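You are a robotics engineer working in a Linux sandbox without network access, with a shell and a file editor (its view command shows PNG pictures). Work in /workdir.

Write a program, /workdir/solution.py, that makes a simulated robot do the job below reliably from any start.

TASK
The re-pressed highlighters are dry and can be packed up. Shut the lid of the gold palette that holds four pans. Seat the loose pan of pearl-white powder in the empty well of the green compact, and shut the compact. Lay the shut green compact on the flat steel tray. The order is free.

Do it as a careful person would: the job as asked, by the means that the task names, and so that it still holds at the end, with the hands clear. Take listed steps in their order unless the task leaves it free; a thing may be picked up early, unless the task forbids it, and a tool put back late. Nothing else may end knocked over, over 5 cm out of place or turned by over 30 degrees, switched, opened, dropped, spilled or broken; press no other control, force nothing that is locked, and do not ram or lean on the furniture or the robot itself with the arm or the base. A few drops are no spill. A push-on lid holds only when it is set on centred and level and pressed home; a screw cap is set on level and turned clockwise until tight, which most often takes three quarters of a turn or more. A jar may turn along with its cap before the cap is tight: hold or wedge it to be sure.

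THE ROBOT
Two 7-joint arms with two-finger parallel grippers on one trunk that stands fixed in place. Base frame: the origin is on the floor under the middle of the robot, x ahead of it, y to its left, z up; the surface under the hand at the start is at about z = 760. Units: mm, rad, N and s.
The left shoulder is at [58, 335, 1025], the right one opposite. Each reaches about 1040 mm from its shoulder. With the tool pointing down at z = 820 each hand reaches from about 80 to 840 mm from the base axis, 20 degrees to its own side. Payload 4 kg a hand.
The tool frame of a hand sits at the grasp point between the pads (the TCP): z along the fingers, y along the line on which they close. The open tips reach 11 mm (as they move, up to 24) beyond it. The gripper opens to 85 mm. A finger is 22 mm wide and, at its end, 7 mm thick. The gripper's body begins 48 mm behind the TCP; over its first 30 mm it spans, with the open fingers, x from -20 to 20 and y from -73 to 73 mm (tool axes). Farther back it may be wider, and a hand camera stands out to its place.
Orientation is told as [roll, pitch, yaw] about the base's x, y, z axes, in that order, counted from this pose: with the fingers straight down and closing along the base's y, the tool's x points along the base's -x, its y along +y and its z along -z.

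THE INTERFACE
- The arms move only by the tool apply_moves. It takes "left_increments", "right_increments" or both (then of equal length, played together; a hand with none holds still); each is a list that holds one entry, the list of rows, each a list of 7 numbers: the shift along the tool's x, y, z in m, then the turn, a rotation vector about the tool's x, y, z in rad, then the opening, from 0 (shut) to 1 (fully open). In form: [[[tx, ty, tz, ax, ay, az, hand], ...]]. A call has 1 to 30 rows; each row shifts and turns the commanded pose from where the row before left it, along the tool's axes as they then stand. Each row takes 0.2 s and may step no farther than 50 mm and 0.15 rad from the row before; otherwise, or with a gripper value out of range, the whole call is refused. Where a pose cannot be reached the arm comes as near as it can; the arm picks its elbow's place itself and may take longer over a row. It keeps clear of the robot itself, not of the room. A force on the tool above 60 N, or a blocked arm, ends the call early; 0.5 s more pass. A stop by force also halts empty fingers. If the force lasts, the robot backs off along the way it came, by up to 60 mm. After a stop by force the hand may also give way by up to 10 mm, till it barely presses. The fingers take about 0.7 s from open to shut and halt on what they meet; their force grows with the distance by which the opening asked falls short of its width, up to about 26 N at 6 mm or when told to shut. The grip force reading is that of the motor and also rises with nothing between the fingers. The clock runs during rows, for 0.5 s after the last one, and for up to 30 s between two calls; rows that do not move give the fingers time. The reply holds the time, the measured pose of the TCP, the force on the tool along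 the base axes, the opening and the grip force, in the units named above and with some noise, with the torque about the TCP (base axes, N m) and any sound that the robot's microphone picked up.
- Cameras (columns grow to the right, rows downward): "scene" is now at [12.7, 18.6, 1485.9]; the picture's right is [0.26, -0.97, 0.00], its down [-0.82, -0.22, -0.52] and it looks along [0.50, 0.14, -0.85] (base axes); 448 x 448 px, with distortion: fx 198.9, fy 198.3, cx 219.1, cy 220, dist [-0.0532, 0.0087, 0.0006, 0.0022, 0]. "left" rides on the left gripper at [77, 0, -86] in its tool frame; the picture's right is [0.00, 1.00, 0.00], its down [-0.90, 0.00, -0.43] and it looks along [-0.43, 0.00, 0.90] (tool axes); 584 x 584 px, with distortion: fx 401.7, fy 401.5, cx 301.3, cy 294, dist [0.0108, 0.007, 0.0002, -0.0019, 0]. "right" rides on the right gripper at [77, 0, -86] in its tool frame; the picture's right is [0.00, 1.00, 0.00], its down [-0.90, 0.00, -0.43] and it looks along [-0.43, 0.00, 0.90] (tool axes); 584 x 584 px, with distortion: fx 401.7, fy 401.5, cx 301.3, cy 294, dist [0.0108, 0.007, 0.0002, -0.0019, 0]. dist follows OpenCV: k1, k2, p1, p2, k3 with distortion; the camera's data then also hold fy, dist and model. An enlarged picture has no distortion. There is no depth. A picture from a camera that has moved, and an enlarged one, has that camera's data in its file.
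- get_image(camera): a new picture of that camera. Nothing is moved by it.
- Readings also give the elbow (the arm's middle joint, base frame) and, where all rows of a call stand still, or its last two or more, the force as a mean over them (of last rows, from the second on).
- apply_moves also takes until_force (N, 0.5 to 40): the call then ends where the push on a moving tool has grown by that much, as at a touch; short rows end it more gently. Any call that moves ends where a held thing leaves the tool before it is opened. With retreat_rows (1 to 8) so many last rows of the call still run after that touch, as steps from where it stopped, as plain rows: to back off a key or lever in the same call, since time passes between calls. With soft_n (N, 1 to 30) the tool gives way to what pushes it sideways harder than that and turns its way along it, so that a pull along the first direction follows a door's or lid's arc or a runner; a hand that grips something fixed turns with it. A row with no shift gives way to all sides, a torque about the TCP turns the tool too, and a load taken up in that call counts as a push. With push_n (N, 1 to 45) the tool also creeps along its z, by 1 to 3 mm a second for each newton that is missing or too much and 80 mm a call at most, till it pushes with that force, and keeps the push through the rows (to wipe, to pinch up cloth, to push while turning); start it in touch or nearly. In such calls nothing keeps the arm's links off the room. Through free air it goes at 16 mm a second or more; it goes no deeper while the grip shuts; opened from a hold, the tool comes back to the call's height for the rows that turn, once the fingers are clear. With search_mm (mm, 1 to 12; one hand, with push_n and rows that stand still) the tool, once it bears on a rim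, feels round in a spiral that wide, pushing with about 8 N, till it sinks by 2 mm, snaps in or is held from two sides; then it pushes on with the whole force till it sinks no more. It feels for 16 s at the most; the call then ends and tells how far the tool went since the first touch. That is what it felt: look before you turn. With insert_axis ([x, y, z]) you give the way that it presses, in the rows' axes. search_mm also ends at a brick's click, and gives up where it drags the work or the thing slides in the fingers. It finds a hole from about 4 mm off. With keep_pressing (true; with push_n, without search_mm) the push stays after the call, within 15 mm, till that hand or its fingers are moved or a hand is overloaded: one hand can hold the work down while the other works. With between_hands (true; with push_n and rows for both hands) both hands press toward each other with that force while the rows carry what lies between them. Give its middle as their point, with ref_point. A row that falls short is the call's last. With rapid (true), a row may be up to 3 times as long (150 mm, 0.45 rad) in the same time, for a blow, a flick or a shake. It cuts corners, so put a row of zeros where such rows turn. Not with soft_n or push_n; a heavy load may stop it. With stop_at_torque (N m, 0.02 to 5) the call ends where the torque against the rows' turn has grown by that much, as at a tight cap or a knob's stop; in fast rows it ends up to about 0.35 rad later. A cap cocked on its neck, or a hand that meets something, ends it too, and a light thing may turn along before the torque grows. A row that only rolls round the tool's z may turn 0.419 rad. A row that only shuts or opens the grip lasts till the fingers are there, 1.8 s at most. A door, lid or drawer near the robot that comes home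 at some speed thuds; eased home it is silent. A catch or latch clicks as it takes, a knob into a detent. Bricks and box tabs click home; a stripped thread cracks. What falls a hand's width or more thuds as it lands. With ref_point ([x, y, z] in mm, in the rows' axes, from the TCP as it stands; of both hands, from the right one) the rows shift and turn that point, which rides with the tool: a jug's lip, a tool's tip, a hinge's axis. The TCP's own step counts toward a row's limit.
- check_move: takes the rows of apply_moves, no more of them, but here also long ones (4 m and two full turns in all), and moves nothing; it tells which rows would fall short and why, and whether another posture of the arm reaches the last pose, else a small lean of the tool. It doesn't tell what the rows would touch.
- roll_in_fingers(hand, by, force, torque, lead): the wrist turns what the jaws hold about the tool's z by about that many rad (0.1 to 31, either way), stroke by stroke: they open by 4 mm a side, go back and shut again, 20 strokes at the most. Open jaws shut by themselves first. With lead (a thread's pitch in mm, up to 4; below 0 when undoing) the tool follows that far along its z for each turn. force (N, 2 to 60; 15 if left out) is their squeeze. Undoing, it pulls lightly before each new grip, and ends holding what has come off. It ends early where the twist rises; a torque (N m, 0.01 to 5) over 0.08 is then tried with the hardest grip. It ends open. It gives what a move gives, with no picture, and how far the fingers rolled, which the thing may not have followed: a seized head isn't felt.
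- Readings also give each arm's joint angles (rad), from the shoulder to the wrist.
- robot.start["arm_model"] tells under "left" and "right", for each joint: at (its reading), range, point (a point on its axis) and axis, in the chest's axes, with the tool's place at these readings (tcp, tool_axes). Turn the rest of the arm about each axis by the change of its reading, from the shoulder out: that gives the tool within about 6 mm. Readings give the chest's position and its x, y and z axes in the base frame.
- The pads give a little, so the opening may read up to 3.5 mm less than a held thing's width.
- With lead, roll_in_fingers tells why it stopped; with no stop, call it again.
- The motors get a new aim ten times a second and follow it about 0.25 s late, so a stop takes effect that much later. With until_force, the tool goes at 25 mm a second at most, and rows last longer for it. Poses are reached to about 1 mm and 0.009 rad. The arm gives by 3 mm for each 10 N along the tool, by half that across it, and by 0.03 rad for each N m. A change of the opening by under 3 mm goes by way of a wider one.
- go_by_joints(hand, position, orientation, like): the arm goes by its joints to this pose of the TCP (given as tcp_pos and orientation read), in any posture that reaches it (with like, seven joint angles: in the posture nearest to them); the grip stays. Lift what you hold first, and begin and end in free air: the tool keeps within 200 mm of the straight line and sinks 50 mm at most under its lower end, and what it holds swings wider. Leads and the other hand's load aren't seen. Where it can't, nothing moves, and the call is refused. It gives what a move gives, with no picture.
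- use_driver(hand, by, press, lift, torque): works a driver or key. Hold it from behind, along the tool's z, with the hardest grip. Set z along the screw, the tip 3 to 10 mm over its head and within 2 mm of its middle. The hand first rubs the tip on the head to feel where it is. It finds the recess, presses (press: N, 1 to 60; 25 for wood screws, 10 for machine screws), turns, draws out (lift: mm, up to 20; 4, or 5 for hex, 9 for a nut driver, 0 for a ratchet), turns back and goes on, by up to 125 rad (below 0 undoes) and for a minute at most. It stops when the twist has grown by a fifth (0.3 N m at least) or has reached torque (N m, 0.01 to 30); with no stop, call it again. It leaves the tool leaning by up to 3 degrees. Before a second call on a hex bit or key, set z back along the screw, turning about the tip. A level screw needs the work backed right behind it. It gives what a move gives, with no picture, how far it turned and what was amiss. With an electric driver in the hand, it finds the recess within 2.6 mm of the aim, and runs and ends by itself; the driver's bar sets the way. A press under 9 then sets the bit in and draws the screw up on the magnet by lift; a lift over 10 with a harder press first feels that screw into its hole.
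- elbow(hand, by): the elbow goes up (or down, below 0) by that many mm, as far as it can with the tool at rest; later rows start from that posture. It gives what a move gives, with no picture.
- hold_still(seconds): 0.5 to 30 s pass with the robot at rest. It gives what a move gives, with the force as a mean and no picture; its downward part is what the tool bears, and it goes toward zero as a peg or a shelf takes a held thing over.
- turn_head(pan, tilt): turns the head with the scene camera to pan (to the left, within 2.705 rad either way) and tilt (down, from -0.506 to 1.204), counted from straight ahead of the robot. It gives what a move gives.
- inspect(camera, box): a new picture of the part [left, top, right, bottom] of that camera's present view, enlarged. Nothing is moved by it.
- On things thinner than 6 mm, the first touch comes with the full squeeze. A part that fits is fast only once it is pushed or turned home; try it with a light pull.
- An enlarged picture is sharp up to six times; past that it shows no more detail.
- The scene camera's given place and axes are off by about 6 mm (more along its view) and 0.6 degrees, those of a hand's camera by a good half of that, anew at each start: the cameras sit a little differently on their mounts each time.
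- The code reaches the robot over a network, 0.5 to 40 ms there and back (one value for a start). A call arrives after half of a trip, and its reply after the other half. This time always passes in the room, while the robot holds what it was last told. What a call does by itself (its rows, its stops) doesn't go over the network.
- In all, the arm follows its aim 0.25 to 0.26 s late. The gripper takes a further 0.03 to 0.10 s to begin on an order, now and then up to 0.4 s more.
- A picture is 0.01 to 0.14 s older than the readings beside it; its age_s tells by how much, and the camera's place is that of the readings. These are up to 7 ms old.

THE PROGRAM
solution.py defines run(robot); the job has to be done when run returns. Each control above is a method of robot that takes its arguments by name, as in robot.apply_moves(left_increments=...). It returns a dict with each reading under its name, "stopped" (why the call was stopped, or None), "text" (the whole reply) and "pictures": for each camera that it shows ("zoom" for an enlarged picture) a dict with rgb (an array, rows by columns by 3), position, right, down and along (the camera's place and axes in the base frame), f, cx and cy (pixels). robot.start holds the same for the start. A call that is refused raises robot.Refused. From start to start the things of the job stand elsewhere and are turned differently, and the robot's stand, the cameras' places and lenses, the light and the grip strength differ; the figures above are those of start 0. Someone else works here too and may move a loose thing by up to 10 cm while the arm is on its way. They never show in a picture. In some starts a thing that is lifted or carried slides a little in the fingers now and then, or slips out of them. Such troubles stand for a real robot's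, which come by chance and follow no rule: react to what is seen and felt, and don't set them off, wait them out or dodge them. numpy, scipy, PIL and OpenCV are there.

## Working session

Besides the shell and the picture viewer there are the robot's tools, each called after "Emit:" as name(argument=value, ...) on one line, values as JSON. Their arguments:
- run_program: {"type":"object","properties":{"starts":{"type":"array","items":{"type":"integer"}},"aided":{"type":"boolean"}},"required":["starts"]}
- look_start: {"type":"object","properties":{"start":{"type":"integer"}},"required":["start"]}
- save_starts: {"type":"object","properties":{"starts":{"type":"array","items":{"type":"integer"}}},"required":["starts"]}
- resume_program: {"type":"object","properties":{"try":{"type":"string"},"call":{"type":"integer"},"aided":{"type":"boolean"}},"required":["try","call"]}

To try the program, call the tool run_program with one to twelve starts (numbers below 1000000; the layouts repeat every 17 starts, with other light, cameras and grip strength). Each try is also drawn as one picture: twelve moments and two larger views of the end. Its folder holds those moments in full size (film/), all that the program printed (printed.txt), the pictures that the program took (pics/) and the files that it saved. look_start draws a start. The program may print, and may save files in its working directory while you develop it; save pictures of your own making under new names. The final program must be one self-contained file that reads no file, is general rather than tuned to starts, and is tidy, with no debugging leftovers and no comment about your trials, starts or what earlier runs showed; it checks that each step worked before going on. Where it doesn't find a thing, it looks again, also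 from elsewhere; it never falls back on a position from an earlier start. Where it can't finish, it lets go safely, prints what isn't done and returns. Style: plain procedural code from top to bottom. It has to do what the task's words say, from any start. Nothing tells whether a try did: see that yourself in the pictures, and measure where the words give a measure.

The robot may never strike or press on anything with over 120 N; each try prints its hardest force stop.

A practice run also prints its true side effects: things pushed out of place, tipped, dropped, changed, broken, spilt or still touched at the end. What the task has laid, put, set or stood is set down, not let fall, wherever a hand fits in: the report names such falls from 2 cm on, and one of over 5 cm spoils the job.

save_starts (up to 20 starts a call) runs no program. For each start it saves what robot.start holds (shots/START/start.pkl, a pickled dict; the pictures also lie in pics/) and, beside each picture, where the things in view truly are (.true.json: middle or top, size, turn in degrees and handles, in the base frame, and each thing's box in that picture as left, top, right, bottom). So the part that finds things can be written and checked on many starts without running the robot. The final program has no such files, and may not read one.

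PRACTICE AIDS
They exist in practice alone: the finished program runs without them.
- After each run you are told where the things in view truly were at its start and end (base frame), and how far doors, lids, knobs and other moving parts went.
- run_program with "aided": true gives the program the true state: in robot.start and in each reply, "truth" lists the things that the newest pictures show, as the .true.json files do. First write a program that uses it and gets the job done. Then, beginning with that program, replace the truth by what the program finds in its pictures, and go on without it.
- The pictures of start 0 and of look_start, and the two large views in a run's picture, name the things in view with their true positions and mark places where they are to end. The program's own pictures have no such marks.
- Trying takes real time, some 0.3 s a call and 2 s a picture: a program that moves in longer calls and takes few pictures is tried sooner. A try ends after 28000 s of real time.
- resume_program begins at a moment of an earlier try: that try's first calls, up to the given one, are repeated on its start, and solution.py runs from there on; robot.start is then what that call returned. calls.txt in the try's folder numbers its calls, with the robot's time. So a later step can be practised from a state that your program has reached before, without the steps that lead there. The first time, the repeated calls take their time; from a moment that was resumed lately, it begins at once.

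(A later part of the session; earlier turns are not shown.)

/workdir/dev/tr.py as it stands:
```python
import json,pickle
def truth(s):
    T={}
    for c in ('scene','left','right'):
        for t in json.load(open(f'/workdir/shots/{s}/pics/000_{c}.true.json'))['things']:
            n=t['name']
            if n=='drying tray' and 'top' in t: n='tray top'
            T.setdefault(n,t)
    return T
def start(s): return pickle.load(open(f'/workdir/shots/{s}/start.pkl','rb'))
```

View /workdir/dev/m0.png

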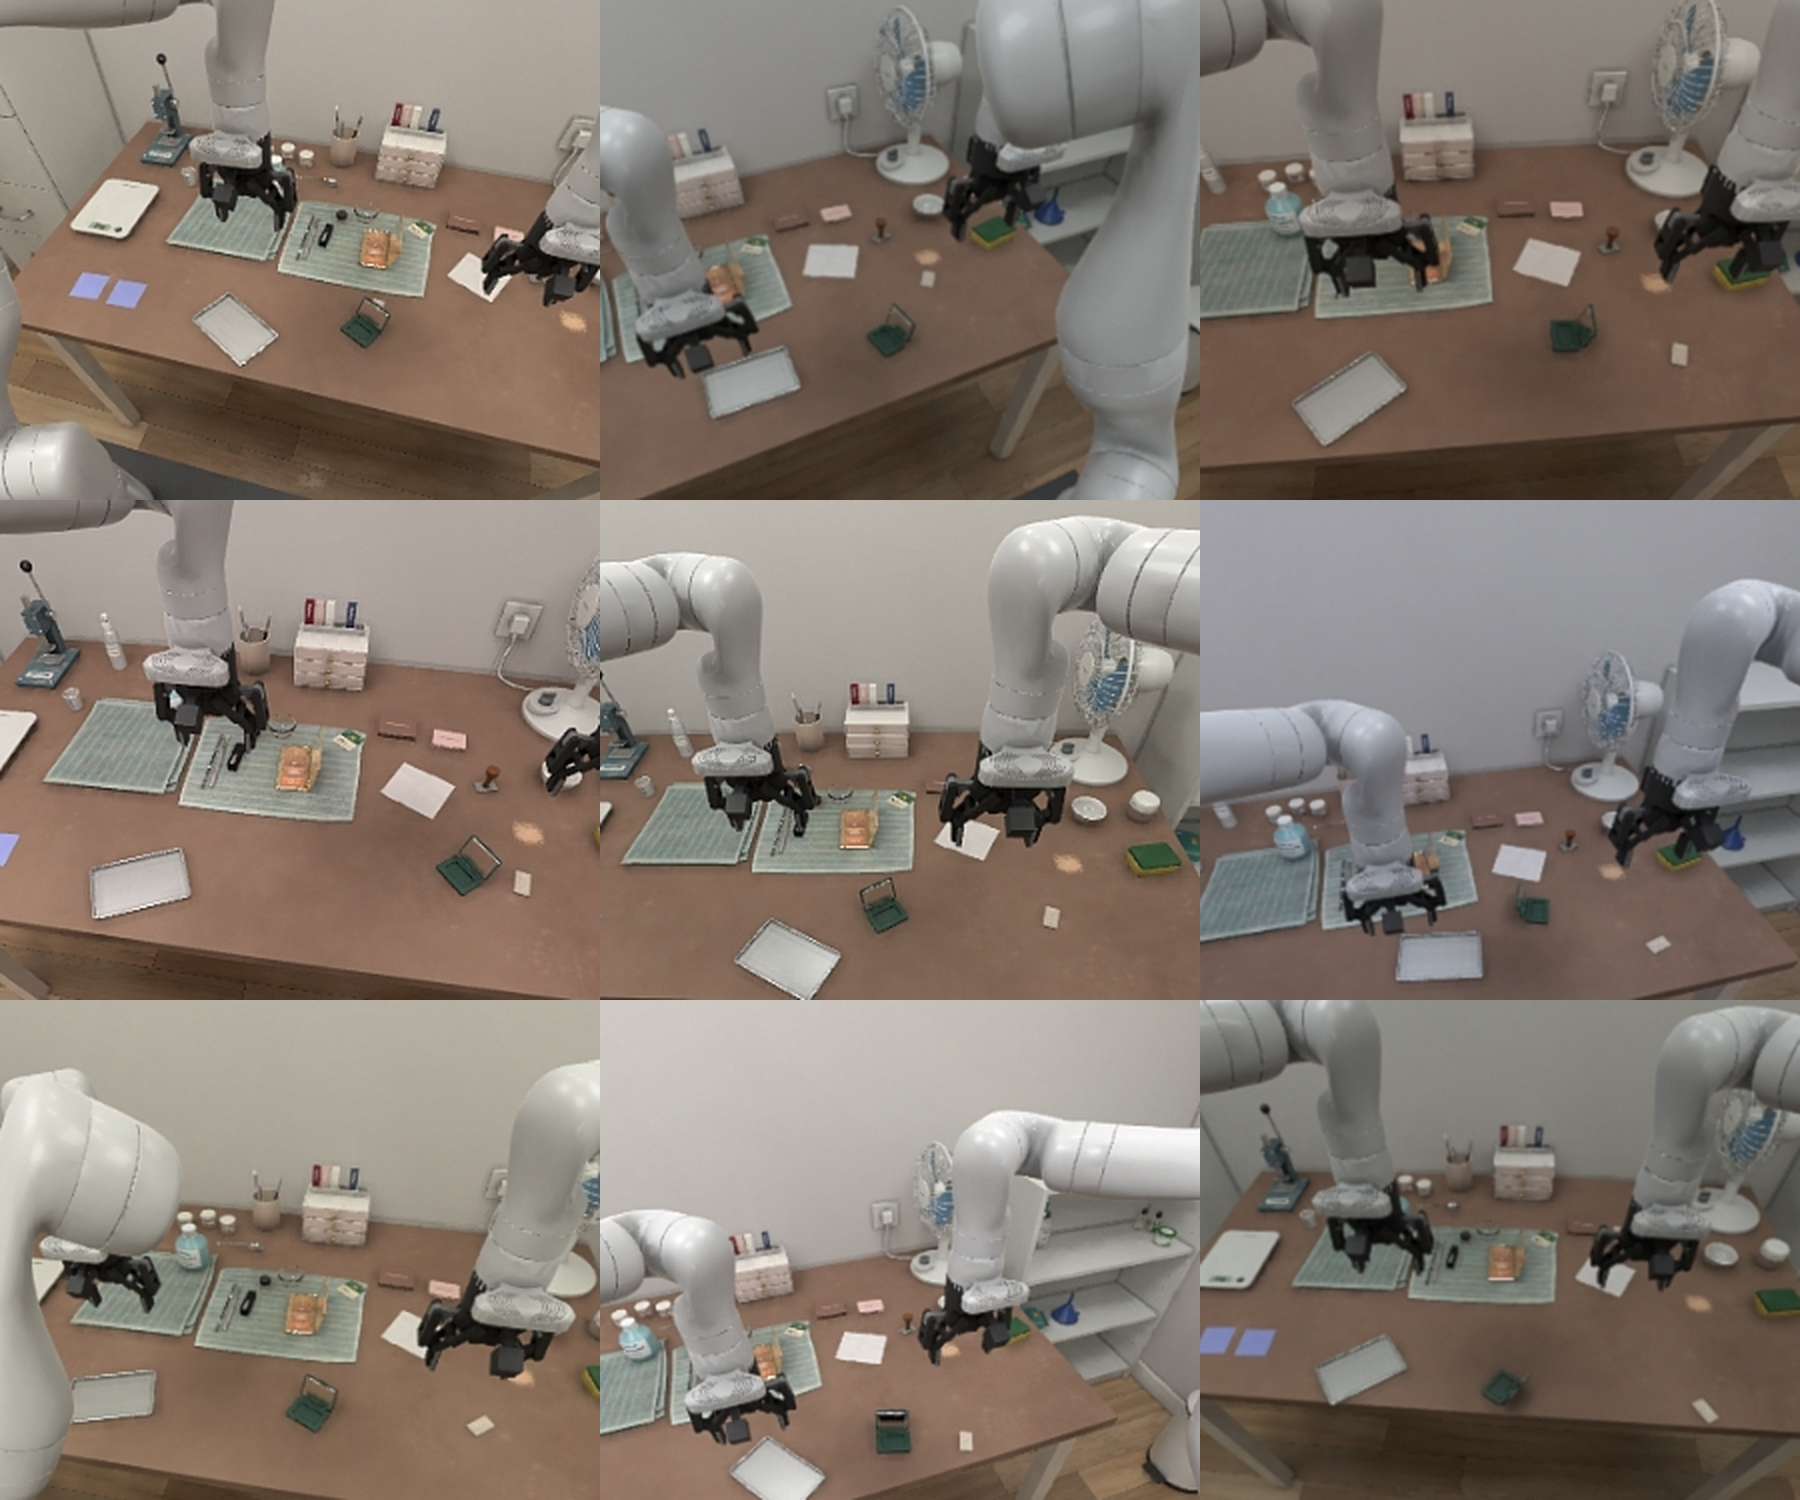

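```bash
cd /workdir/dev; python3 -c "
from tr import *
A={}
for s in range(17):
    T=truth(s)
    ox,oy=T['palette lid']['pivot'][:2]
    for n,t in T.items():
        if n not in A:
            A[n]=1; c=t.get('centre',t.get('top')); print(s,n,'rel',c[0]-ox+789,c[1]-oy+24,c[2],t.get('size'),t.get('yaw'),t.get('foot_top_z'))
"
python3 -c "
from PIL import Image
im=Image.new('RGB',(584*3,584*2))
for i,(s,c) in enumerate([(1,'left'),(1,'right'),(3,'right'),(9,'left'),(13,'right'),(16,'right')]):
    a=Image.open(f'/workdir/shots/{s}/pics/000_{c}.png')
    im.paste(a,(i%3*584,i//3*584))
im.save(f'/workdir/dev/m0.png')
"
```

```text
0 palette lid rel 790.0 13.0 804.0 None None None
0 pearl highlighter pan rel 607.0 25.0 762.0 [49.0, 28.0, 4.0] 172.0 [760.0, 764.0]
0 well of the compact rel 530.0 50.0 763.0 [51.0, 30.0] -120.0 None
0 compact lid rel 563.0 31.0 792.0 None None None
0 powder compact rel 530.0 50.0 764.0 [72.0, 50.0, 8.0] -120.0 [760.0, 768.0]
0 tray top rel 469.0 318.0 761.0 [160.0, 100.0] -121.0 None
0 drying tray rel 469.0 318.0 764.0 [170.0, 110.0, 9.0] -121.0 [760.0, 769.0]
0 paper towel rel 773.0 -205.0 761.0 None None None
0 silicone applicator brush rel 792.0 219.0 769.0 [166.0, 10.0, 7.0] 0.0 [765.0, 772.0]
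0 lipstick cap rel 785.0 185.0 775.0 [19.0, 19.0, 44.0] 86.0 [765.0, 785.0]
0 makeup spatula rel 785.0 235.0 767.0 [173.0, 6.0, 4.0] -1.0 [765.0, 769.0]
0 peach highlighter pan rel 742.0 54.0 771.0 [49.0, 28.0, 4.0] -87.0 [768.0, 773.0]
0 pan tamper rel 800.0 -345.0 789.0 [44.0, 27.0, 58.0] -75.0 [760.0, 818.0]
0 lipstick rel 819.0 182.0 775.0 [19.0, 19.0, 24.0] 86.0 [765.0, 784.0]
0 copper highlighter pan rel 773.0 56.0 771.0 [49.0, 28.0, 4.0] -87.0 [768.0, 773.0]
0 sticky note rel 500.0 600.0 760.0 None None None
1 highlighter palette rel 788.0 57.0 770.0 [69.0, 127.0, 11.0] -87.0 [765.0, 776.0]
1 ribbed hand towel rel 798.0 100.0 763.0 None None None
1 bronze highlighter pan rel 803.0 58.0 771.0 [49.0, 28.0, 4.0] -87.0 [768.0, 773.0]
3 sponge rel 690.0 -600.0 776.0 None None None
6 face cloth rel 810.0 435.0 773.0 None None None
6 alcohol bottle cap rel 926.0 354.0 871.0 [34.0, 34.0, 16.0] -110.0 [863.0, 880.0]
10 rubbing alcohol bottle rel 925.0 354.0 824.0 [77.0, 77.0, 103.0] -110.0 [772.0, 877.0]
13 porcelain mixing dish rel 845.0 -500.0 775.0 [80.0, 78.0, 31.0] -90.0 [760.0, 791.0]
16 dial rel 850.0 -630.0 808.0 None None None
```

View /workdir/dev/m0.png

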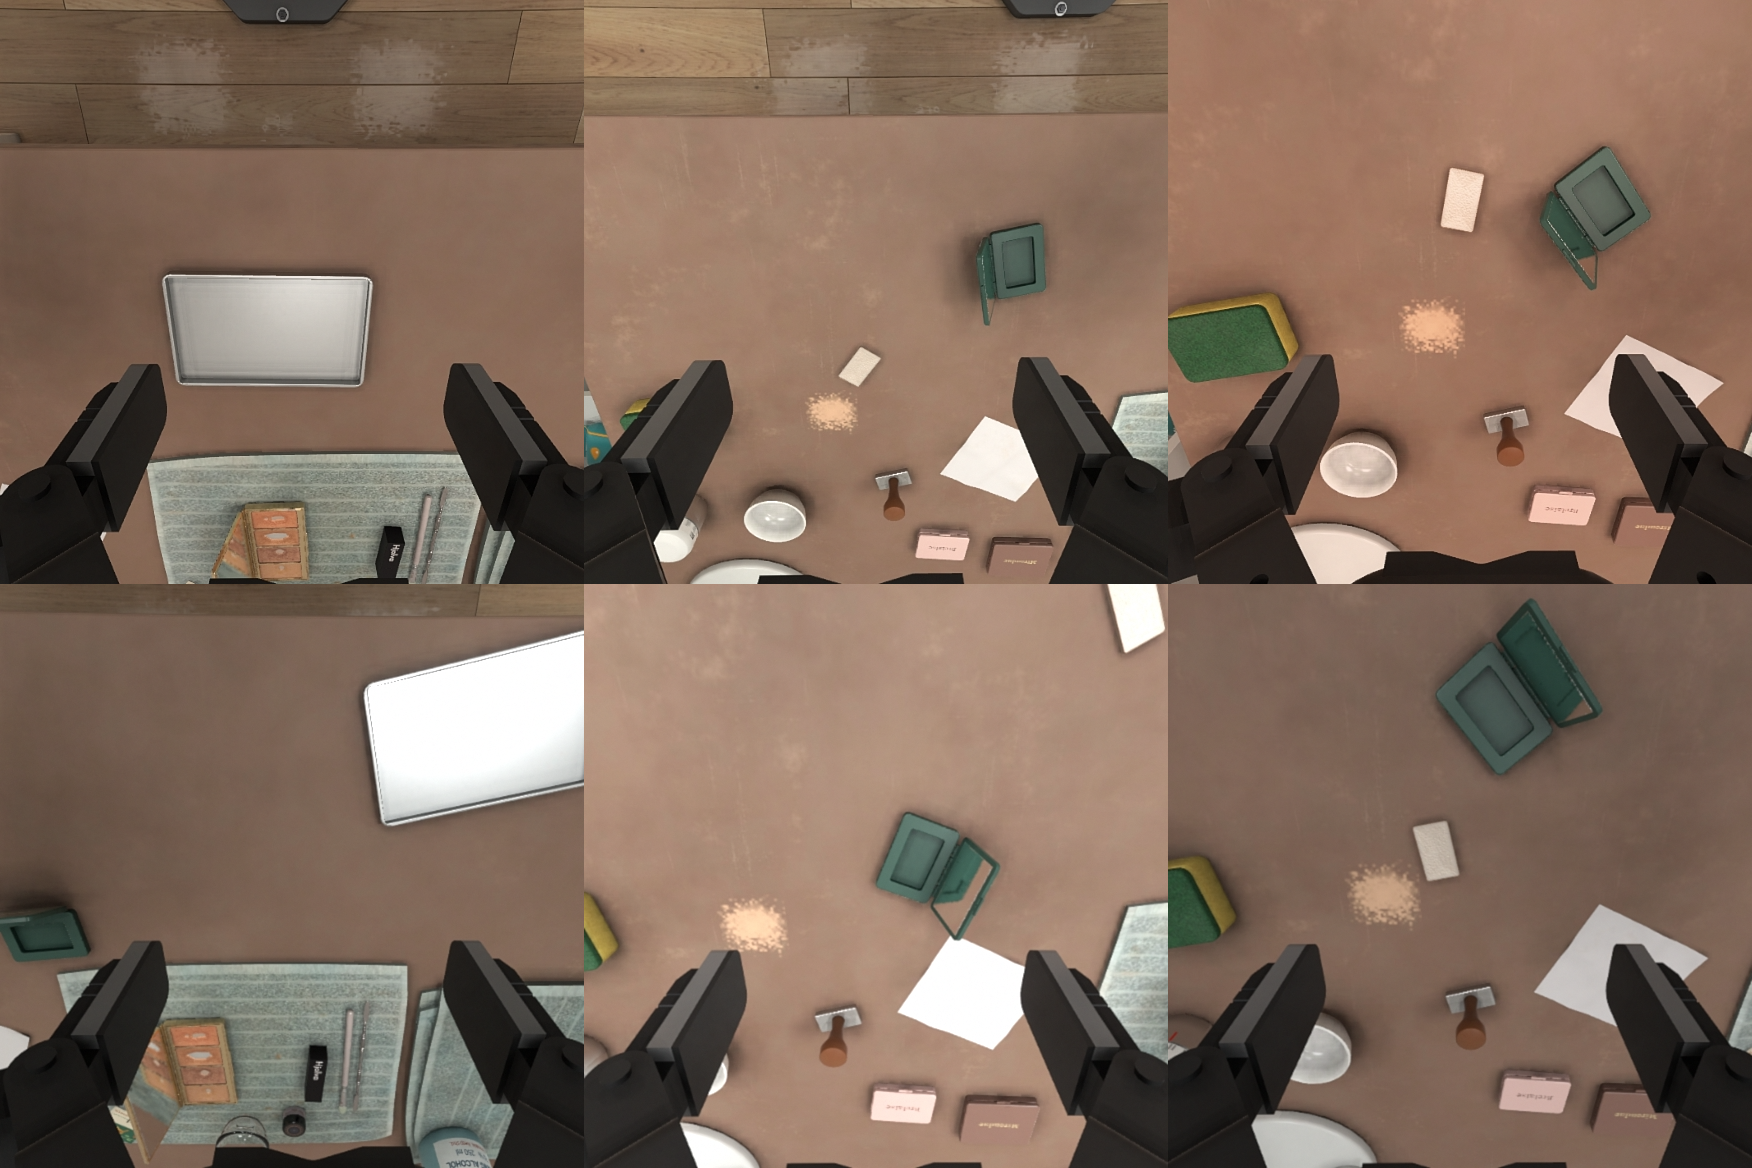

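```bash
cd /workdir; cat > dev/lib0.py <<'E'
import numpy as np, cv2, pickle, time
from scipy.spatial.transform import Rotation as Rot
R0=np.diag([-1.,1.,-1.])
S={}
def rz(a): return Rot.from_rotvec([0,0,a]).as_matrix()
def down(yaw,pitch=0,roll=0): return Rot.from_euler('xyz',[roll,pitch,yaw]).as_matrix()@R0
def ori(R): return Rot.from_matrix(R@R0).as_euler('xyz').tolist()
def note(r):
    for k,v in r.items():
        if k!='pictures': S[k]=v
    for t in r.get('truth',[]) or []:
        n=t['name']
        if n=='drying tray' and 'top' in t: n='tray top'
        S.setdefault('T',{})[n]=t
    return r
def pose(h):
    o=S[h+'_orientation']; return np.array(S[h+'_tcp_pos'],float), down(o[2],o[1],o[0])
G={'left':1.,'right':1.}
def rows_to(p0,Ra,p1,Rb,g,step=30,astep=0.12):
    rv=Rot.from_matrix(Ra.T@Rb).as_rotvec()
    n=int(max(1,np.ceil(np.linalg.norm(p1-p0)/step),np.ceil(np.linalg.norm(rv)/astep)))
    rows=[];R=Ra
    for i in range(n):
        rows.append([*(R.T@(p1-p0)/n/1000),*(rv/n),g]); R=R@Rot.from_rotvec(rv/n).as_matrix()
    return [[float(x) for x in r] for r in rows]
def move(robot,h,p,R=None,g=None,step=30,**kw):
    p0,Ra=pose(h)
    if R is None: R=Ra
    if g is not None: G[h]=g
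    rows=rows_to(p0,Ra,np.array(p,float),R,G[h],step)
    for i in range(0,len(rows),30):
        r=note(robot.apply_moves(**{h+'_increments':[rows[i:i+30]]},**kw))
        if r['stopped']: break
    return r
def grip(robot,h,g,n=1):
    G[h]=g
    return note(robot.apply_moves(**{h+'_increments':[[[0,0,0,0,0,0,g]]*n]}))
def show(h,tag=''):
    print(tag,'t',S['t'],S[h+'_tcp_pos'],S[h+'_orientation'],'F',S[h+'_ft_force'],'gap',S[h+'_finger_gap'],S[h+'_grasp_force'],'q',S[h+'_joint angles'],'stop',S['stopped'])
PICS=[]
def snap(robot,h,tag,box=None):
    r=note(robot.get_image(camera=h) if box is None else robot.inspect(camera=h,box=box))
    k=h if box is None else 'zoom'
    d=dict(r['pictures'][k]); d['tag']=tag; d['hand']=h
    if h!='scene': d['tcp']=pose(h); d['gap']=S[h+'_finger_gap']
    d['truth']=dict(S.get('T',{}))
    PICS.append(d); pickle.dump(PICS,open('pics.pkl','wb'))
    return r
E
cat dev/lib0.py > solution.py; cat >> solution.py <<'E'
def run(robot):
    note(robot.start); T=S['T']; h='right'
    pan=np.array(T['pearl highlighter pan']['centre']); c=np.array(T['powder compact']['centre'])
    r=move(robot,h,[pan[0],pan[1],860],down(0)); print(r['text']); print(r.keys(), r['pictures'].keys())
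    r=snap(robot,h,'pan'); print(r['text'][:600]); print(r.keys())
    r=snap(robot,h,'panz',[200,180,400,380]); print(r['text'][:600]); print({k:(v.shape if k=='rgb' else v) for k,v in r['pictures']['zoom'].items()})
    spot=np.array([450,-380,810.])
    for g in (1,0.8,0.65,0.55,0.35,0):
        move(robot,h,spot,down(0),g); grip(robot,h,g,3); show(h,'above')
        snap(robot,h,'fing%g'%g)
        move(robot,h,[450,-380,790],down(0),g)
        r=move(robot,h,[450,-380,765],down(0),g,step=1,until_force=3); show(h,'touch %g'%g)
        if g==1: print(r['text'])
        r=note(robot.hold_still(seconds=0.5)); show(h,'  hold')
    move(robot,h,spot,down(0),1)
    move(robot,h,[450,-380,880],down(0),1)
    cy=np.radians(T['powder compact']['yaw'])+np.pi/2
    for dy in (0,-1.0,1.0):
        move(robot,h,[c[0],c[1],860],down(cy+dy)); show(h,'comp')
        snap(robot,h,'comp'); snap(robot,h,'compz',[160,140,440,420])
    pv=np.array(T['palette lid']['pivot'])
    move(robot,h,[c[0],c[1],920],down(0))
    move(robot,h,[pv[0]-20,pv[1]+20,900],down(0,-0.45)); show(h,'pal')
    snap(robot,h,'pal'); snap(robot,h,'palz',[140,140,460,460])
    print(robot.check_move(right_increments=[[[-0.3,0,0,0,0,0,1]]])['text'])
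    print(robot.check_move(right_increments=[[[0,0,0,0,0,3,1],[0,0,0,0,0,3,1]]]))
E
```

```text
(no output)
```

Emit:
run_program(starts=[3], aided=true)

```text
start 3: the program ran to its end; ended at 56 s after 56 calls; force stops 0; side effects: none; picture: runs/003_start3/film.png
truly, at the start (base frame, mm): palette lid middle [740.0, 63.0, 804.0], turned to 105.0 degrees (shut 0.0, open 180.0); pearl highlighter pan middle [518.0, -341.0, 762.0], turned -11.0 degrees; well of the compact top [518.0, -226.0, 763.0], turned -141.0 degrees; compact lid middle [542.0, -256.0, 792.0], turned to 110.1 degrees (shut 0.0, open 110.0); powder compact middle [518.0, -226.0, 764.0], turned -141.0 degrees; drying tray top [416.0, 341.0, 761.0], turned -65.0 degrees; pan tamper middle [750.0, -295.0, 789.0], turned -75.0 degrees; drying tray middle [416.0, 341.0, 764.0], turned -65.0 degrees; peach highlighter pan middle [692.0, 104.0, 771.0], turned -87.0 degrees; sponge middle [640.0, -550.0, 776.0]; lipstick cap middle [735.0, 235.0, 775.0], turned 86.0 degrees; copper highlighter pan middle [723.0, 106.0, 771.0], turned -87.0 degrees; silicone applicator brush middle [742.0, 269.0, 769.0], turned 0.0 degrees; highlighter palette middle [738.0, 107.0, 770.0], turned -87.0 degrees; ribbed hand towel middle [748.0, 150.0, 763.0], its own corners [[605.0, 323.0, 763.0], [615.0, -26.0, 763.0], [874.0, -38.0, 763.0], [870.0, 333.0, 763.0]], 100% lying open; paper towel middle [723.0, -155.0, 761.0], its own corners [[702.0, -77.0, 764.0], [647.0, -183.0, 760.0], [745.0, -233.0, 760.0], [799.0, -127.0, 761.0]], 100% lying open
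truly, at the end (base frame, mm): palette lid middle [740.0, 63.0, 804.0], turned to 105.0 degrees (shut 0.0, open 180.0); pearl highlighter pan middle [518.0, -341.0, 762.0], turned -11.0 degrees; well of the compact top [518.0, -226.0, 763.0], turned -141.0 degrees; compact lid middle [542.0, -256.0, 792.0], turned to 110.1 degrees (shut 0.0, open 110.0); powder compact middle [518.0, -226.0, 764.0], turned -141.0 degrees; drying tray top [416.0, 341.0, 761.0], turned -65.0 degrees; peach highlighter pan middle [692.0, 104.0, 771.0], turned -87.0 degrees; copper highlighter pan middle [723.0, 106.0, 771.0], turned -87.0 degrees; highlighter palette middle [738.0, 107.0, 770.0], turned -87.0 degrees; bronze highlighter pan middle [753.0, 108.0, 771.0], turned -87.0 degrees; champagne highlighter pan middle [783.0, 109.0, 771.0], turned -87.0 degrees; ribbed hand towel middle [748.0, 150.0, 763.0], its own corners [[605.0, 323.0, 763.0], [615.0, -26.0, 763.0], [874.0, -38.0, 763.0], [870.0, 333.0, 763.0]], 100% lying open; paper towel middle [723.0, -155.0, 761.0], its own corners [[702.0, -77.0, 764.0], [647.0, -183.0, 760.0], [745.0, -233.0, 760.0], [799.0, -127.0, 761.0]], 100% lying open; cut gift card middle [848.0, -1.0, 766.0], turned 52.0 degrees; small glass bowl middle [845.0, 149.0, 781.0], turned -90.0 degrees; lipstick cap middle [735.0, 235.0, 775.0], turned 86.0 degrees
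truly, parts that move: palette lid turns from 0 (shut) to 180 (open) degrees: 105 at the start, 105 to 105 on the way, 105 at the end; compact lid turns from 0 (shut) to 110 (open) degrees: 110.1 at the start, 110.1 to 110.1 on the way, 110.1 at the end
', 'centre': [518.0, -341.0, 762.0], 'size': [49.0, 28.0, 4.0], 'yaw': -11.0, 'tilt': 0, 'foot_top_z': [760.0, 764.0]}, {'name': 'well of the compact', 'top': [518.0, -226.0, 763.0], 'size': [51.0, 30.0], 'yaw': -141.0}, {'name': 'compact lid', 'centre': [542.0, -256.0, 792.0], 'handles': [[548.0, -263.0, 818.0]], 'moves': 'turns', 'axis': [0.78, 0.63, 0.0], 'pivot': [535.0, -247.0, 768.0], 'now': 110.1, 'shut_open': [0.0, 110.0]}, {'name': 'powder compact', 'centre': [518.0, -226.0, 764.0], 'size': [72.0, 50.0, 8.0], 'yaw': -141.0, 'tilt': 0, 'foot_top_z': [760.0, 768.0]}, {'name': 'drying tray', 'top': [416.0, 341.0, 761.0], 'size': [160.0, 100.0], 'yaw': -65.0}, {'name': 'peach highlighter pan', 'centre': [692.0, 104.0, 771.0], 'size': [49.0, 28.0, 4.0], 'yaw': -87.0, 'tilt': 0, 'foot_top_z': [768.0, 773.0]}, {'name': 'copper highlighter pan', 'centre': [723.0, 106.0, 771.0], 'size': [49.0, 28.0, 4.0], 'yaw': -87.0, 'tilt': 0, 'foot_top_z': [768.0, 773.0]}, {'name': 'highlighter palette', 'centre': [738.0, 107.0, 770.0], 'size': [69.0, 127.0, 11.0], 'yaw': -87.0, 'tilt': 0, 'foot_top_z': [765.0, 776.0]}, {'name': 'bronze highlighter pan', 'centre': [753.0, 108.0, 771.0], 'size': [49.0, 28.0, 4.0], 'yaw': -87.0, 'tilt': 0, 'foot_top_z': [768.0, 773.0]}, {'name': 'champagne highlighter pan', 'centre': [783.0, 109.0, 771.0], 'size': [49.0, 28.0, 4.0], 'yaw': -87.0, 'tilt': 0, 'foot_top_z': [768.0, 773.0]}, {'name': 'ribbed hand towel', 'centre': [748.0, 150.0, 763.0], 'corners': [[874.0, -38.0, 763.0], [870.0, 333.0, 763.0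], [605.0, 323.0, 763.0], [615.0, -26.0, 763.0]], 'top_z': 763.0, 'own_corners': [[605.0, 323.0, 763.0], [615.0, -26.0, 763.0], [874.0, -38.0, 763.0], [870.0, 333.0, 763.0]], 'lies_open': 1.0}, {'name': 'paper towel', 'centre': [723.0, -155.0, 761.0], 'corners': [[799.0, -127.0, 761.0], [702.0, -77.0, 764.0], [647.0, -183.0, 760.0], [745.0, -233.0, 760.0]], 'top_z': 764.0, 'own_corners': [[702.0, -77.0, 764.0], [647.0, -183.0, 760.0], [745.0, -233.0, 760.0], [799.0, -127.0, 761.0]], 'lies_open': 1.0}, {'name': 'cut gift card', 'centre': [848.0, -1.0, 766.0], 'size': [54.0, 54.0, 1.0], 'yaw': 52.0, 'tilt': 1, 'foot_top_z': [765.0, 767.0]}, {'name': 'small glass bowl', 'centre': [845.0, 149.0, 781.0], 'size': [63.0, 62.0, 34.0], 'yaw': -90.0, 'tilt': 0, 'foot_top_z': [764.0, 799.0]}, {'name': 'lipstick cap', 'centre': [735.0, 235.0, 775.0], 'size': [19.0, 19.0, 44.0], 'yaw': 86.0, 'tilt': 90, 'foot_top_z': [765.0, 785.0]}], 'pictures': {}}
```

```bash
cd /workdir; ls runs/003_start3 runs/003_start3/*/; cut -c1-420 runs/003_start3/printed.txt; head -20 runs/003_start3/calls.txt | cut -c1-200
```

```text
runs/003_start3:
calls.txt
film
film.png
pics
pics.pkl
printed.txt
solution.py

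runs/003_start3/film/:
00_0s.png
01_9s.png
02_17s.png
03_17s.png
04_24s.png
05_31s.png
06_37s.png
07_43s.png
08_49s.png
09_49s.png
10_56s.png
11_56s.png

runs/003_start3/pics/:
000_left.json
000_left.png
000_right.json
000_right.png
000_scene.json
000_scene.png
002_right.json
002_right.png
003_zoom.json
003_zoom.png
006_right.json
006_right.png
013_right.json
013_right.png
020_right.json
020_right.png
027_right.json
027_right.png
034_right.json
034_right.png
041_right.json
041_right.png
050_right.json
050_right.png
051_zoom.json
051_zoom.png
053_right.json
053_right.png
054_zoom.json
054_zoom.png
056_right.json
056_right.png
057_zoom.json
057_zoom.png
061_right.json
061_right.png
062_zoom.json
062_zoom.png
t: 1.6
left_tcp_pos: [510.0, 187.8, 1033.0]
left_orientation: [0.0, 0.0, 0.0]
left_ft_force: [1.3, 0.2, -0.3]
left_ft_torque: [0.0, 0.03, 0.0]
left_finger_gap: 85.4
left_grasp_force: 0.0
left_joint angles: [-0.099, 0.482, -0.654, 1.374, 0.291, 1.382, 2.588]
left_elbow: [247.3, 356.8, 1399.1]
right_tcp_pos: [517.7, -340.8, 860.7]
right_orientation: [0.0, 0.0, 0.0]
right_ft_force: [1.1, -0.2, 0.2]
right_ft_torque: [0.04, 0.02, 0.01]
right_finger_gap: 85.3
right_grasp_force: 0.0
right_joint angles: [0.552, 0.707, 0.92, 1.765, -0.658, 1.007, -2.52]
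right_elbow: [299.6, -191.3, 1339.1]
right joints allow a turn about the tool's z of: [0.873, -6.283]
chest position: [-0.1, 0.0, 1024.8]
chest axes: [[1.0, 0.0, 0.0], [0.0, 1.0, 0.0], [0.0, 0.0, 1.0]]
head pan, tilt: [0.14, 0.979]
dict_keys(['stopped', 'text', 't', 'left_tcp_pos', 'left_orientation', 'left_ft_force', 'left_ft_torque', 'left_finger_gap', 'left_grasp_force', 'left_joint angles', 'left_elbow', 'right_tcp_pos', 'right_orientation', 'right_ft_force', 'right_ft_torque', 'right_finger_gap', 'right_grasp_force', 'right_joint angles', 'right_elbow', "right joints allow a turn about the tool's z of", 'chest position', 'chest axes', 'hea
taken
dict_keys(['stopped', 'text', 'taken', 'truth', 'pictures'])
2.92 times; it has an f, cx and cy of its own
{'position': array([ 440.5, -341.1,  946.7]), 'right': array([6.e-04, 1.e+00, 6.e-04]), 'down': array([ 9.027e-01, -7.000e-04,  4.303e-01]), 'along': array([ 4.303e-01,  3.000e-04, -9.027e-01]), 'f': 1172.9, 'cx': 295.3, 'cy': 332.8, 'age_s': 0.026, 'rgb': (584, 584, 3)}
above t 4.1 [449.7, -380.3, 809.9] [0.0, -0.002, 0.0] F [0.5, 0.2, 0.2] gap 85.3 0.0 q [0.45, 0.682, 0.85, 2.033, -0.75, 0.768, -2.278] stop None
touch 1 t 9.4 [450.9, -380.0, 770.9] [-0.002, 0.002, 0.0] F [-0.6, 0.4, -0.2] gap 85.3 0.2 q [0.393, 0.759, 0.764, 2.049, -0.85, 0.684, -2.203] stop stopped in row 21 (right hand): the force on the tool changed by as much as was asked; the commanded pose now lies on the row's line, as far along as the tool got
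t: 9.4
left_tcp_pos: [510.1, 187.8, 1032.9]
left_orientation: [0.0, 0.0, 0.0]
left_ft_force: [-0.2, 0.0, 0.7]
left_ft_torque: [-0.02, 0.03, -0.01]
left_finger_gap: 85.4
left_grasp_force: 0.1
left_joint angles: [-0.099, 0.482, -0.654, 1.374, 0.291, 1.382, 2.588]
left_elbow: [247.3, 356.8, 1399.1]
right_tcp_pos: [450.9, -380.0, 770.9]
right_orientation: [-0.002, 0.002, 0.0]
right_ft_force: [-0.6, 0.4, -0.2]
right_ft_torque: [0.03, 0.0, 0.01]
right_finger_gap: 85.3
right_grasp_force: 0.2
right_joint angles: [0.393, 0.759, 0.764, 2.049, -0.85, 0.684, -2.203]
right_elbow: [333.2, -224.3, 1326.0]
right joints allow a turn about the tool's z of: [1.222, -6.283]
chest position: [-0.1, 0.0, 1024.8]
chest axes: [[1.0, 0.0, 0.0], [0.0, 1.0, 0.0], [0.0, 0.0, 1.0]]
head pan, tilt: [0.14, 0.979]
stopped in row 21 (right hand): the force on the tool changed by as much as was asked; the commanded pose now lies on the row's line, as far along as the tool got
  hold t 10.4 [450.9, -380.0, 770.9] [-0.002, 0.002, 0.0] F [0.4, 0.0, 0.0] gap 85.3 0.4 q [0.393, 0.759, 0.764, 2.049, -0.85, 0.684, -2.203] stop None
above t 12.5 [449.7, -379.5, 810.3] [-0.002, 0.003, 0.0] F [0.7, 0.2, -1.0] gap 68.6 0.1 q [0.456, 0.684, 0.853, 2.03, -0.747, 0.773, -2.285] stop None
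touch 0.8 t 16.9 [449.9, -380.6, 776.8] [0.0, -0.002, 0.0] F [-0.2, 0.2, 0.9] gap 68.6 0.3 q [0.398, 0.744, 0.775, 2.053, -0.84, 0.691, -2.206] stop stopped in row 15 (right hand): the force on the tool changed by as much as was asked; the commanded pose now lies on the row's line, as far along as the tool got
  hold t 17.9 [449.9, -380.5, 776.9] [0.0, -0.002, 0.0] F [-0.1, -0.1, 0.9] gap 68.6 0.1 q [0.398, 0.744, 0.775, 2.054, -0.84, 0.691, -2.206] stop None
above t 19.9 [450.1, -380.3, 809.7] [0.0, -0.002, 0.0] F [-1.0, 0.9, 0.5] gap 55.3 0.1 q [0.45, 0.682, 0.85, 2.033, -0.752, 0.768, -2.276] stop None
touch 0.65 t 23.9 [450.4, -379.2, 780.0] [0.004, 0.002, 0.0] F [0.0, -0.5, 0.1] gap 55.3 0.1 q [0.403, 0.74, 0.784, 2.047, -0.827, 0.709, -2.218] stop stopped in row 13 (right hand): the force on the tool changed by as much as was asked; the commanded pose now lies on the row's line, as far along as the tool got
  hold t 24.9 [450.5, -379.3, 780.0] [0.004, 0.002, 0.0] F [0.5, 0.1, 0.1] gap 55.3 0.0 q [0.403, 0.74, 0.784, 2.046, -0.829, 0.709, -2.217] stop None
above t 26.9 [448.9, -380.0, 809.9] [-0.004, 0.002, 0.0] F [0.0, -0.6, -0.6] gap 47.3 0.0 q [0.457, 0.684, 0.855, 2.035, -0.749, 0.768, -2.281] stop None
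touch 0.55 t 30.6 [450.0, -380.1, 781.3] [0.003, -0.002, 0.0] F [-0.2, 0.2, 0.7] gap 47.3 0.0 q [0.403, 0.735, 0.784, 2.051, -0.829, 0.703, -2.213] stop stopped in row 12 (right hand): the force on the tool changed by as much as was asked; the commanded pose now lies on the row's line, as far along as the tool got
  hold t 31.6 [450.0, -380.1, 781.3] [0.003, -0.003, 0.0] F [-0.7, -0.7, 0.8] gap 47.3 0.2 q [0.401, 0.735, 0.784, 2.051, -0.831, 0.703, -2.213] stop None
above t 33.4 [450.4, -379.6, 809.8] [-0.005, 0.002, 0.0] F [1.2, 0.3, 0.7] gap 30.2 0.1 q [0.457, 0.686, 0.855, 2.03, -0.747, 0.771, -2.286] stop None
touch 0.35 t 36.7 [450.1, -380.1, 783.6] [0.003, 0.002, 0.0] F [-0.1, 0.3, 0.1] gap 30.2 0.0 q [0.407, 0.733, 0.791, 2.046, -0.82, 0.714, -2.222] stop stopped in row 10 (right hand): the force on the tool changed by as much as was asked; the commanded pose now lies on the row's line, as far along as the tool got
  hold t 37.7 [450.1, -380.2, 783.6] [0.003, 0.002, 0.0] F [-1.3, -1.0, -0.2] gap 30.2 0.0 q [0.407, 0.733, 0.791, 2.046, -0.82, 0.714, -2.222] stop None
above t 40.1 [448.8, -379.3, 809.2] [-0.004, -0.007, 0.0] F [-0.2, 0.7, 0.0] gap 0.0 32.6 q [0.456, 0.679, 0.85, 2.044, -0.757, 0.754, -2.274] stop None
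touch 0 t 43.1 [450.7, -380.1, 783.9] [0.003, 0.002, -0.002] F [0.7, -0.2, 0.4] gap 0.0 31.4 q [0.407, 0.733, 0.792, 2.042, -0.817, 0.717, -2.225] stop stopped in row 9 (right hand): the force on the tool changed by as much as was asked; the commanded pose now lies on the row's line, as far along as the tool got
  hold t 44.1 [450.8, -380.0, 783.9] [0.003, 0.002, 0.0] F [-0.2, 0.0, -0.1] gap 0.0 31.9 q [0.407, 0.735, 0.792, 2.042, -0.817, 0.717, -2.225] stop None
comp t 49.0 [513.1, -235.9, 860.5] [0.002, 0.005, -0.829] F [1.2, -1.0, -0.4] gap 85.4 0.1 q [0.881, 1.539, 2.058, 1.751, -1.443, 2.047, -3.061] stop None
comp t 49.8 [512.4, -236.2, 860.6] [0.002, 0.005, -0.827] F [-0.6, 0.5, -0.3] gap 85.4 0.0 q [0.881, 1.538, 2.058, 1.754, -1.44, 2.047, -3.058] stop None
comp t 52.0 [517.8, -226.0, 859.8] [0.002, -0.001, 0.105] F [0.0, 0.2, 0.0] gap 85.4 0.0 q [0.976, 1.258, 1.716, 1.733, -1.241, 1.656, -2.241] stop None
pal t 55.7 [663.7, 3.9, 905.3] [0.0, -0.325, -0.005] F [-0.2, 0.3, -0.5] gap 85.4 0.1 q [1.08, 1.375, 1.854, 1.126, -1.536, 1.585, -3.067] stop None
right hand would fall short: row 1 (row 1: joint 7 at its end (1 is at the shoulder); short by 298.0 mm and 0.0 rad; no clear posture reaches the last pose from here)
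{'stopped': None, 'text': 'right hand would fall short: row 1, 2 (row 1: joint 7 at its end (1 is at the shoulder); short by 0.0 mm and 3.002 rad; another posture of the arm reaches the last pose)', 'right hand would fall short': 'row 1, 2 (row 1: joint 7 at its end (1 is at the shoulder); short by 0.0 mm and 3.002 rad; another posture of the arm reaches the last pose)', 'truth': [{'name': 'palette lid', 'centre': [7
1 1.6 s apply_moves
2 1.6 s get_image
3 1.6 s inspect
4 3.0 s apply_moves
5 4.1 s apply_moves
6 4.1 s get_image
7 4.8 s apply_moves
8 9.4 s apply_moves
9 10.4 s hold_still
10 11.3 s apply_moves
11 12.5 s apply_moves
12 12.5 s get_image
13 13.4 s apply_moves
14 16.9 s apply_moves
15 17.9 s hold_still
16 18.8 s apply_moves
17 19.9 s apply_moves
18 19.9 s get_image
19 20.7 s apply_moves
20 23.9 s apply_moves
```

```bash
cd /workdir; cat > dev/mont.py <<'E'
import sys
from PIL import Image, ImageDraw
def mont(files,out='/workdir/dev/m0.png',cols=3,size=584):
    n=len(files); rows=(n+cols-1)//cols
    im=Image.new('RGB',(size*min(cols,n),size*rows))
    for i,f in enumerate(files):
        a=(Image.open(f) if isinstance(f,str) else Image.fromarray(f)).convert('RGB')
        a=a.resize((size,int(size*a.height/a.width)),Image.LANCZOS)
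        if isinstance(f,str): ImageDraw.Draw(a).text((3,3),'/'.join(f.split('/')[-3:]),fill=(255,255,0))
        im.paste(a,(i%cols*size,i//cols*size))
    im.save(out)
if __name__=='__main__':
    a=sys.argv[1:]; cols=3; size=584
    while a[0].startswith('-'):
        if a[0]=='-c': cols=int(a[1])
        if a[0]=='-s': size=int(a[1])
        a=a[2:]
    mont(a,cols=cols,size=size)
E
cd runs/003_start3/pics; python3 ../../../dev/mont.py 003_zoom.png 020_right.png 041_right.png 051_zoom.png 057_zoom.png 062_zoom.png
```

```text
(no output)
```

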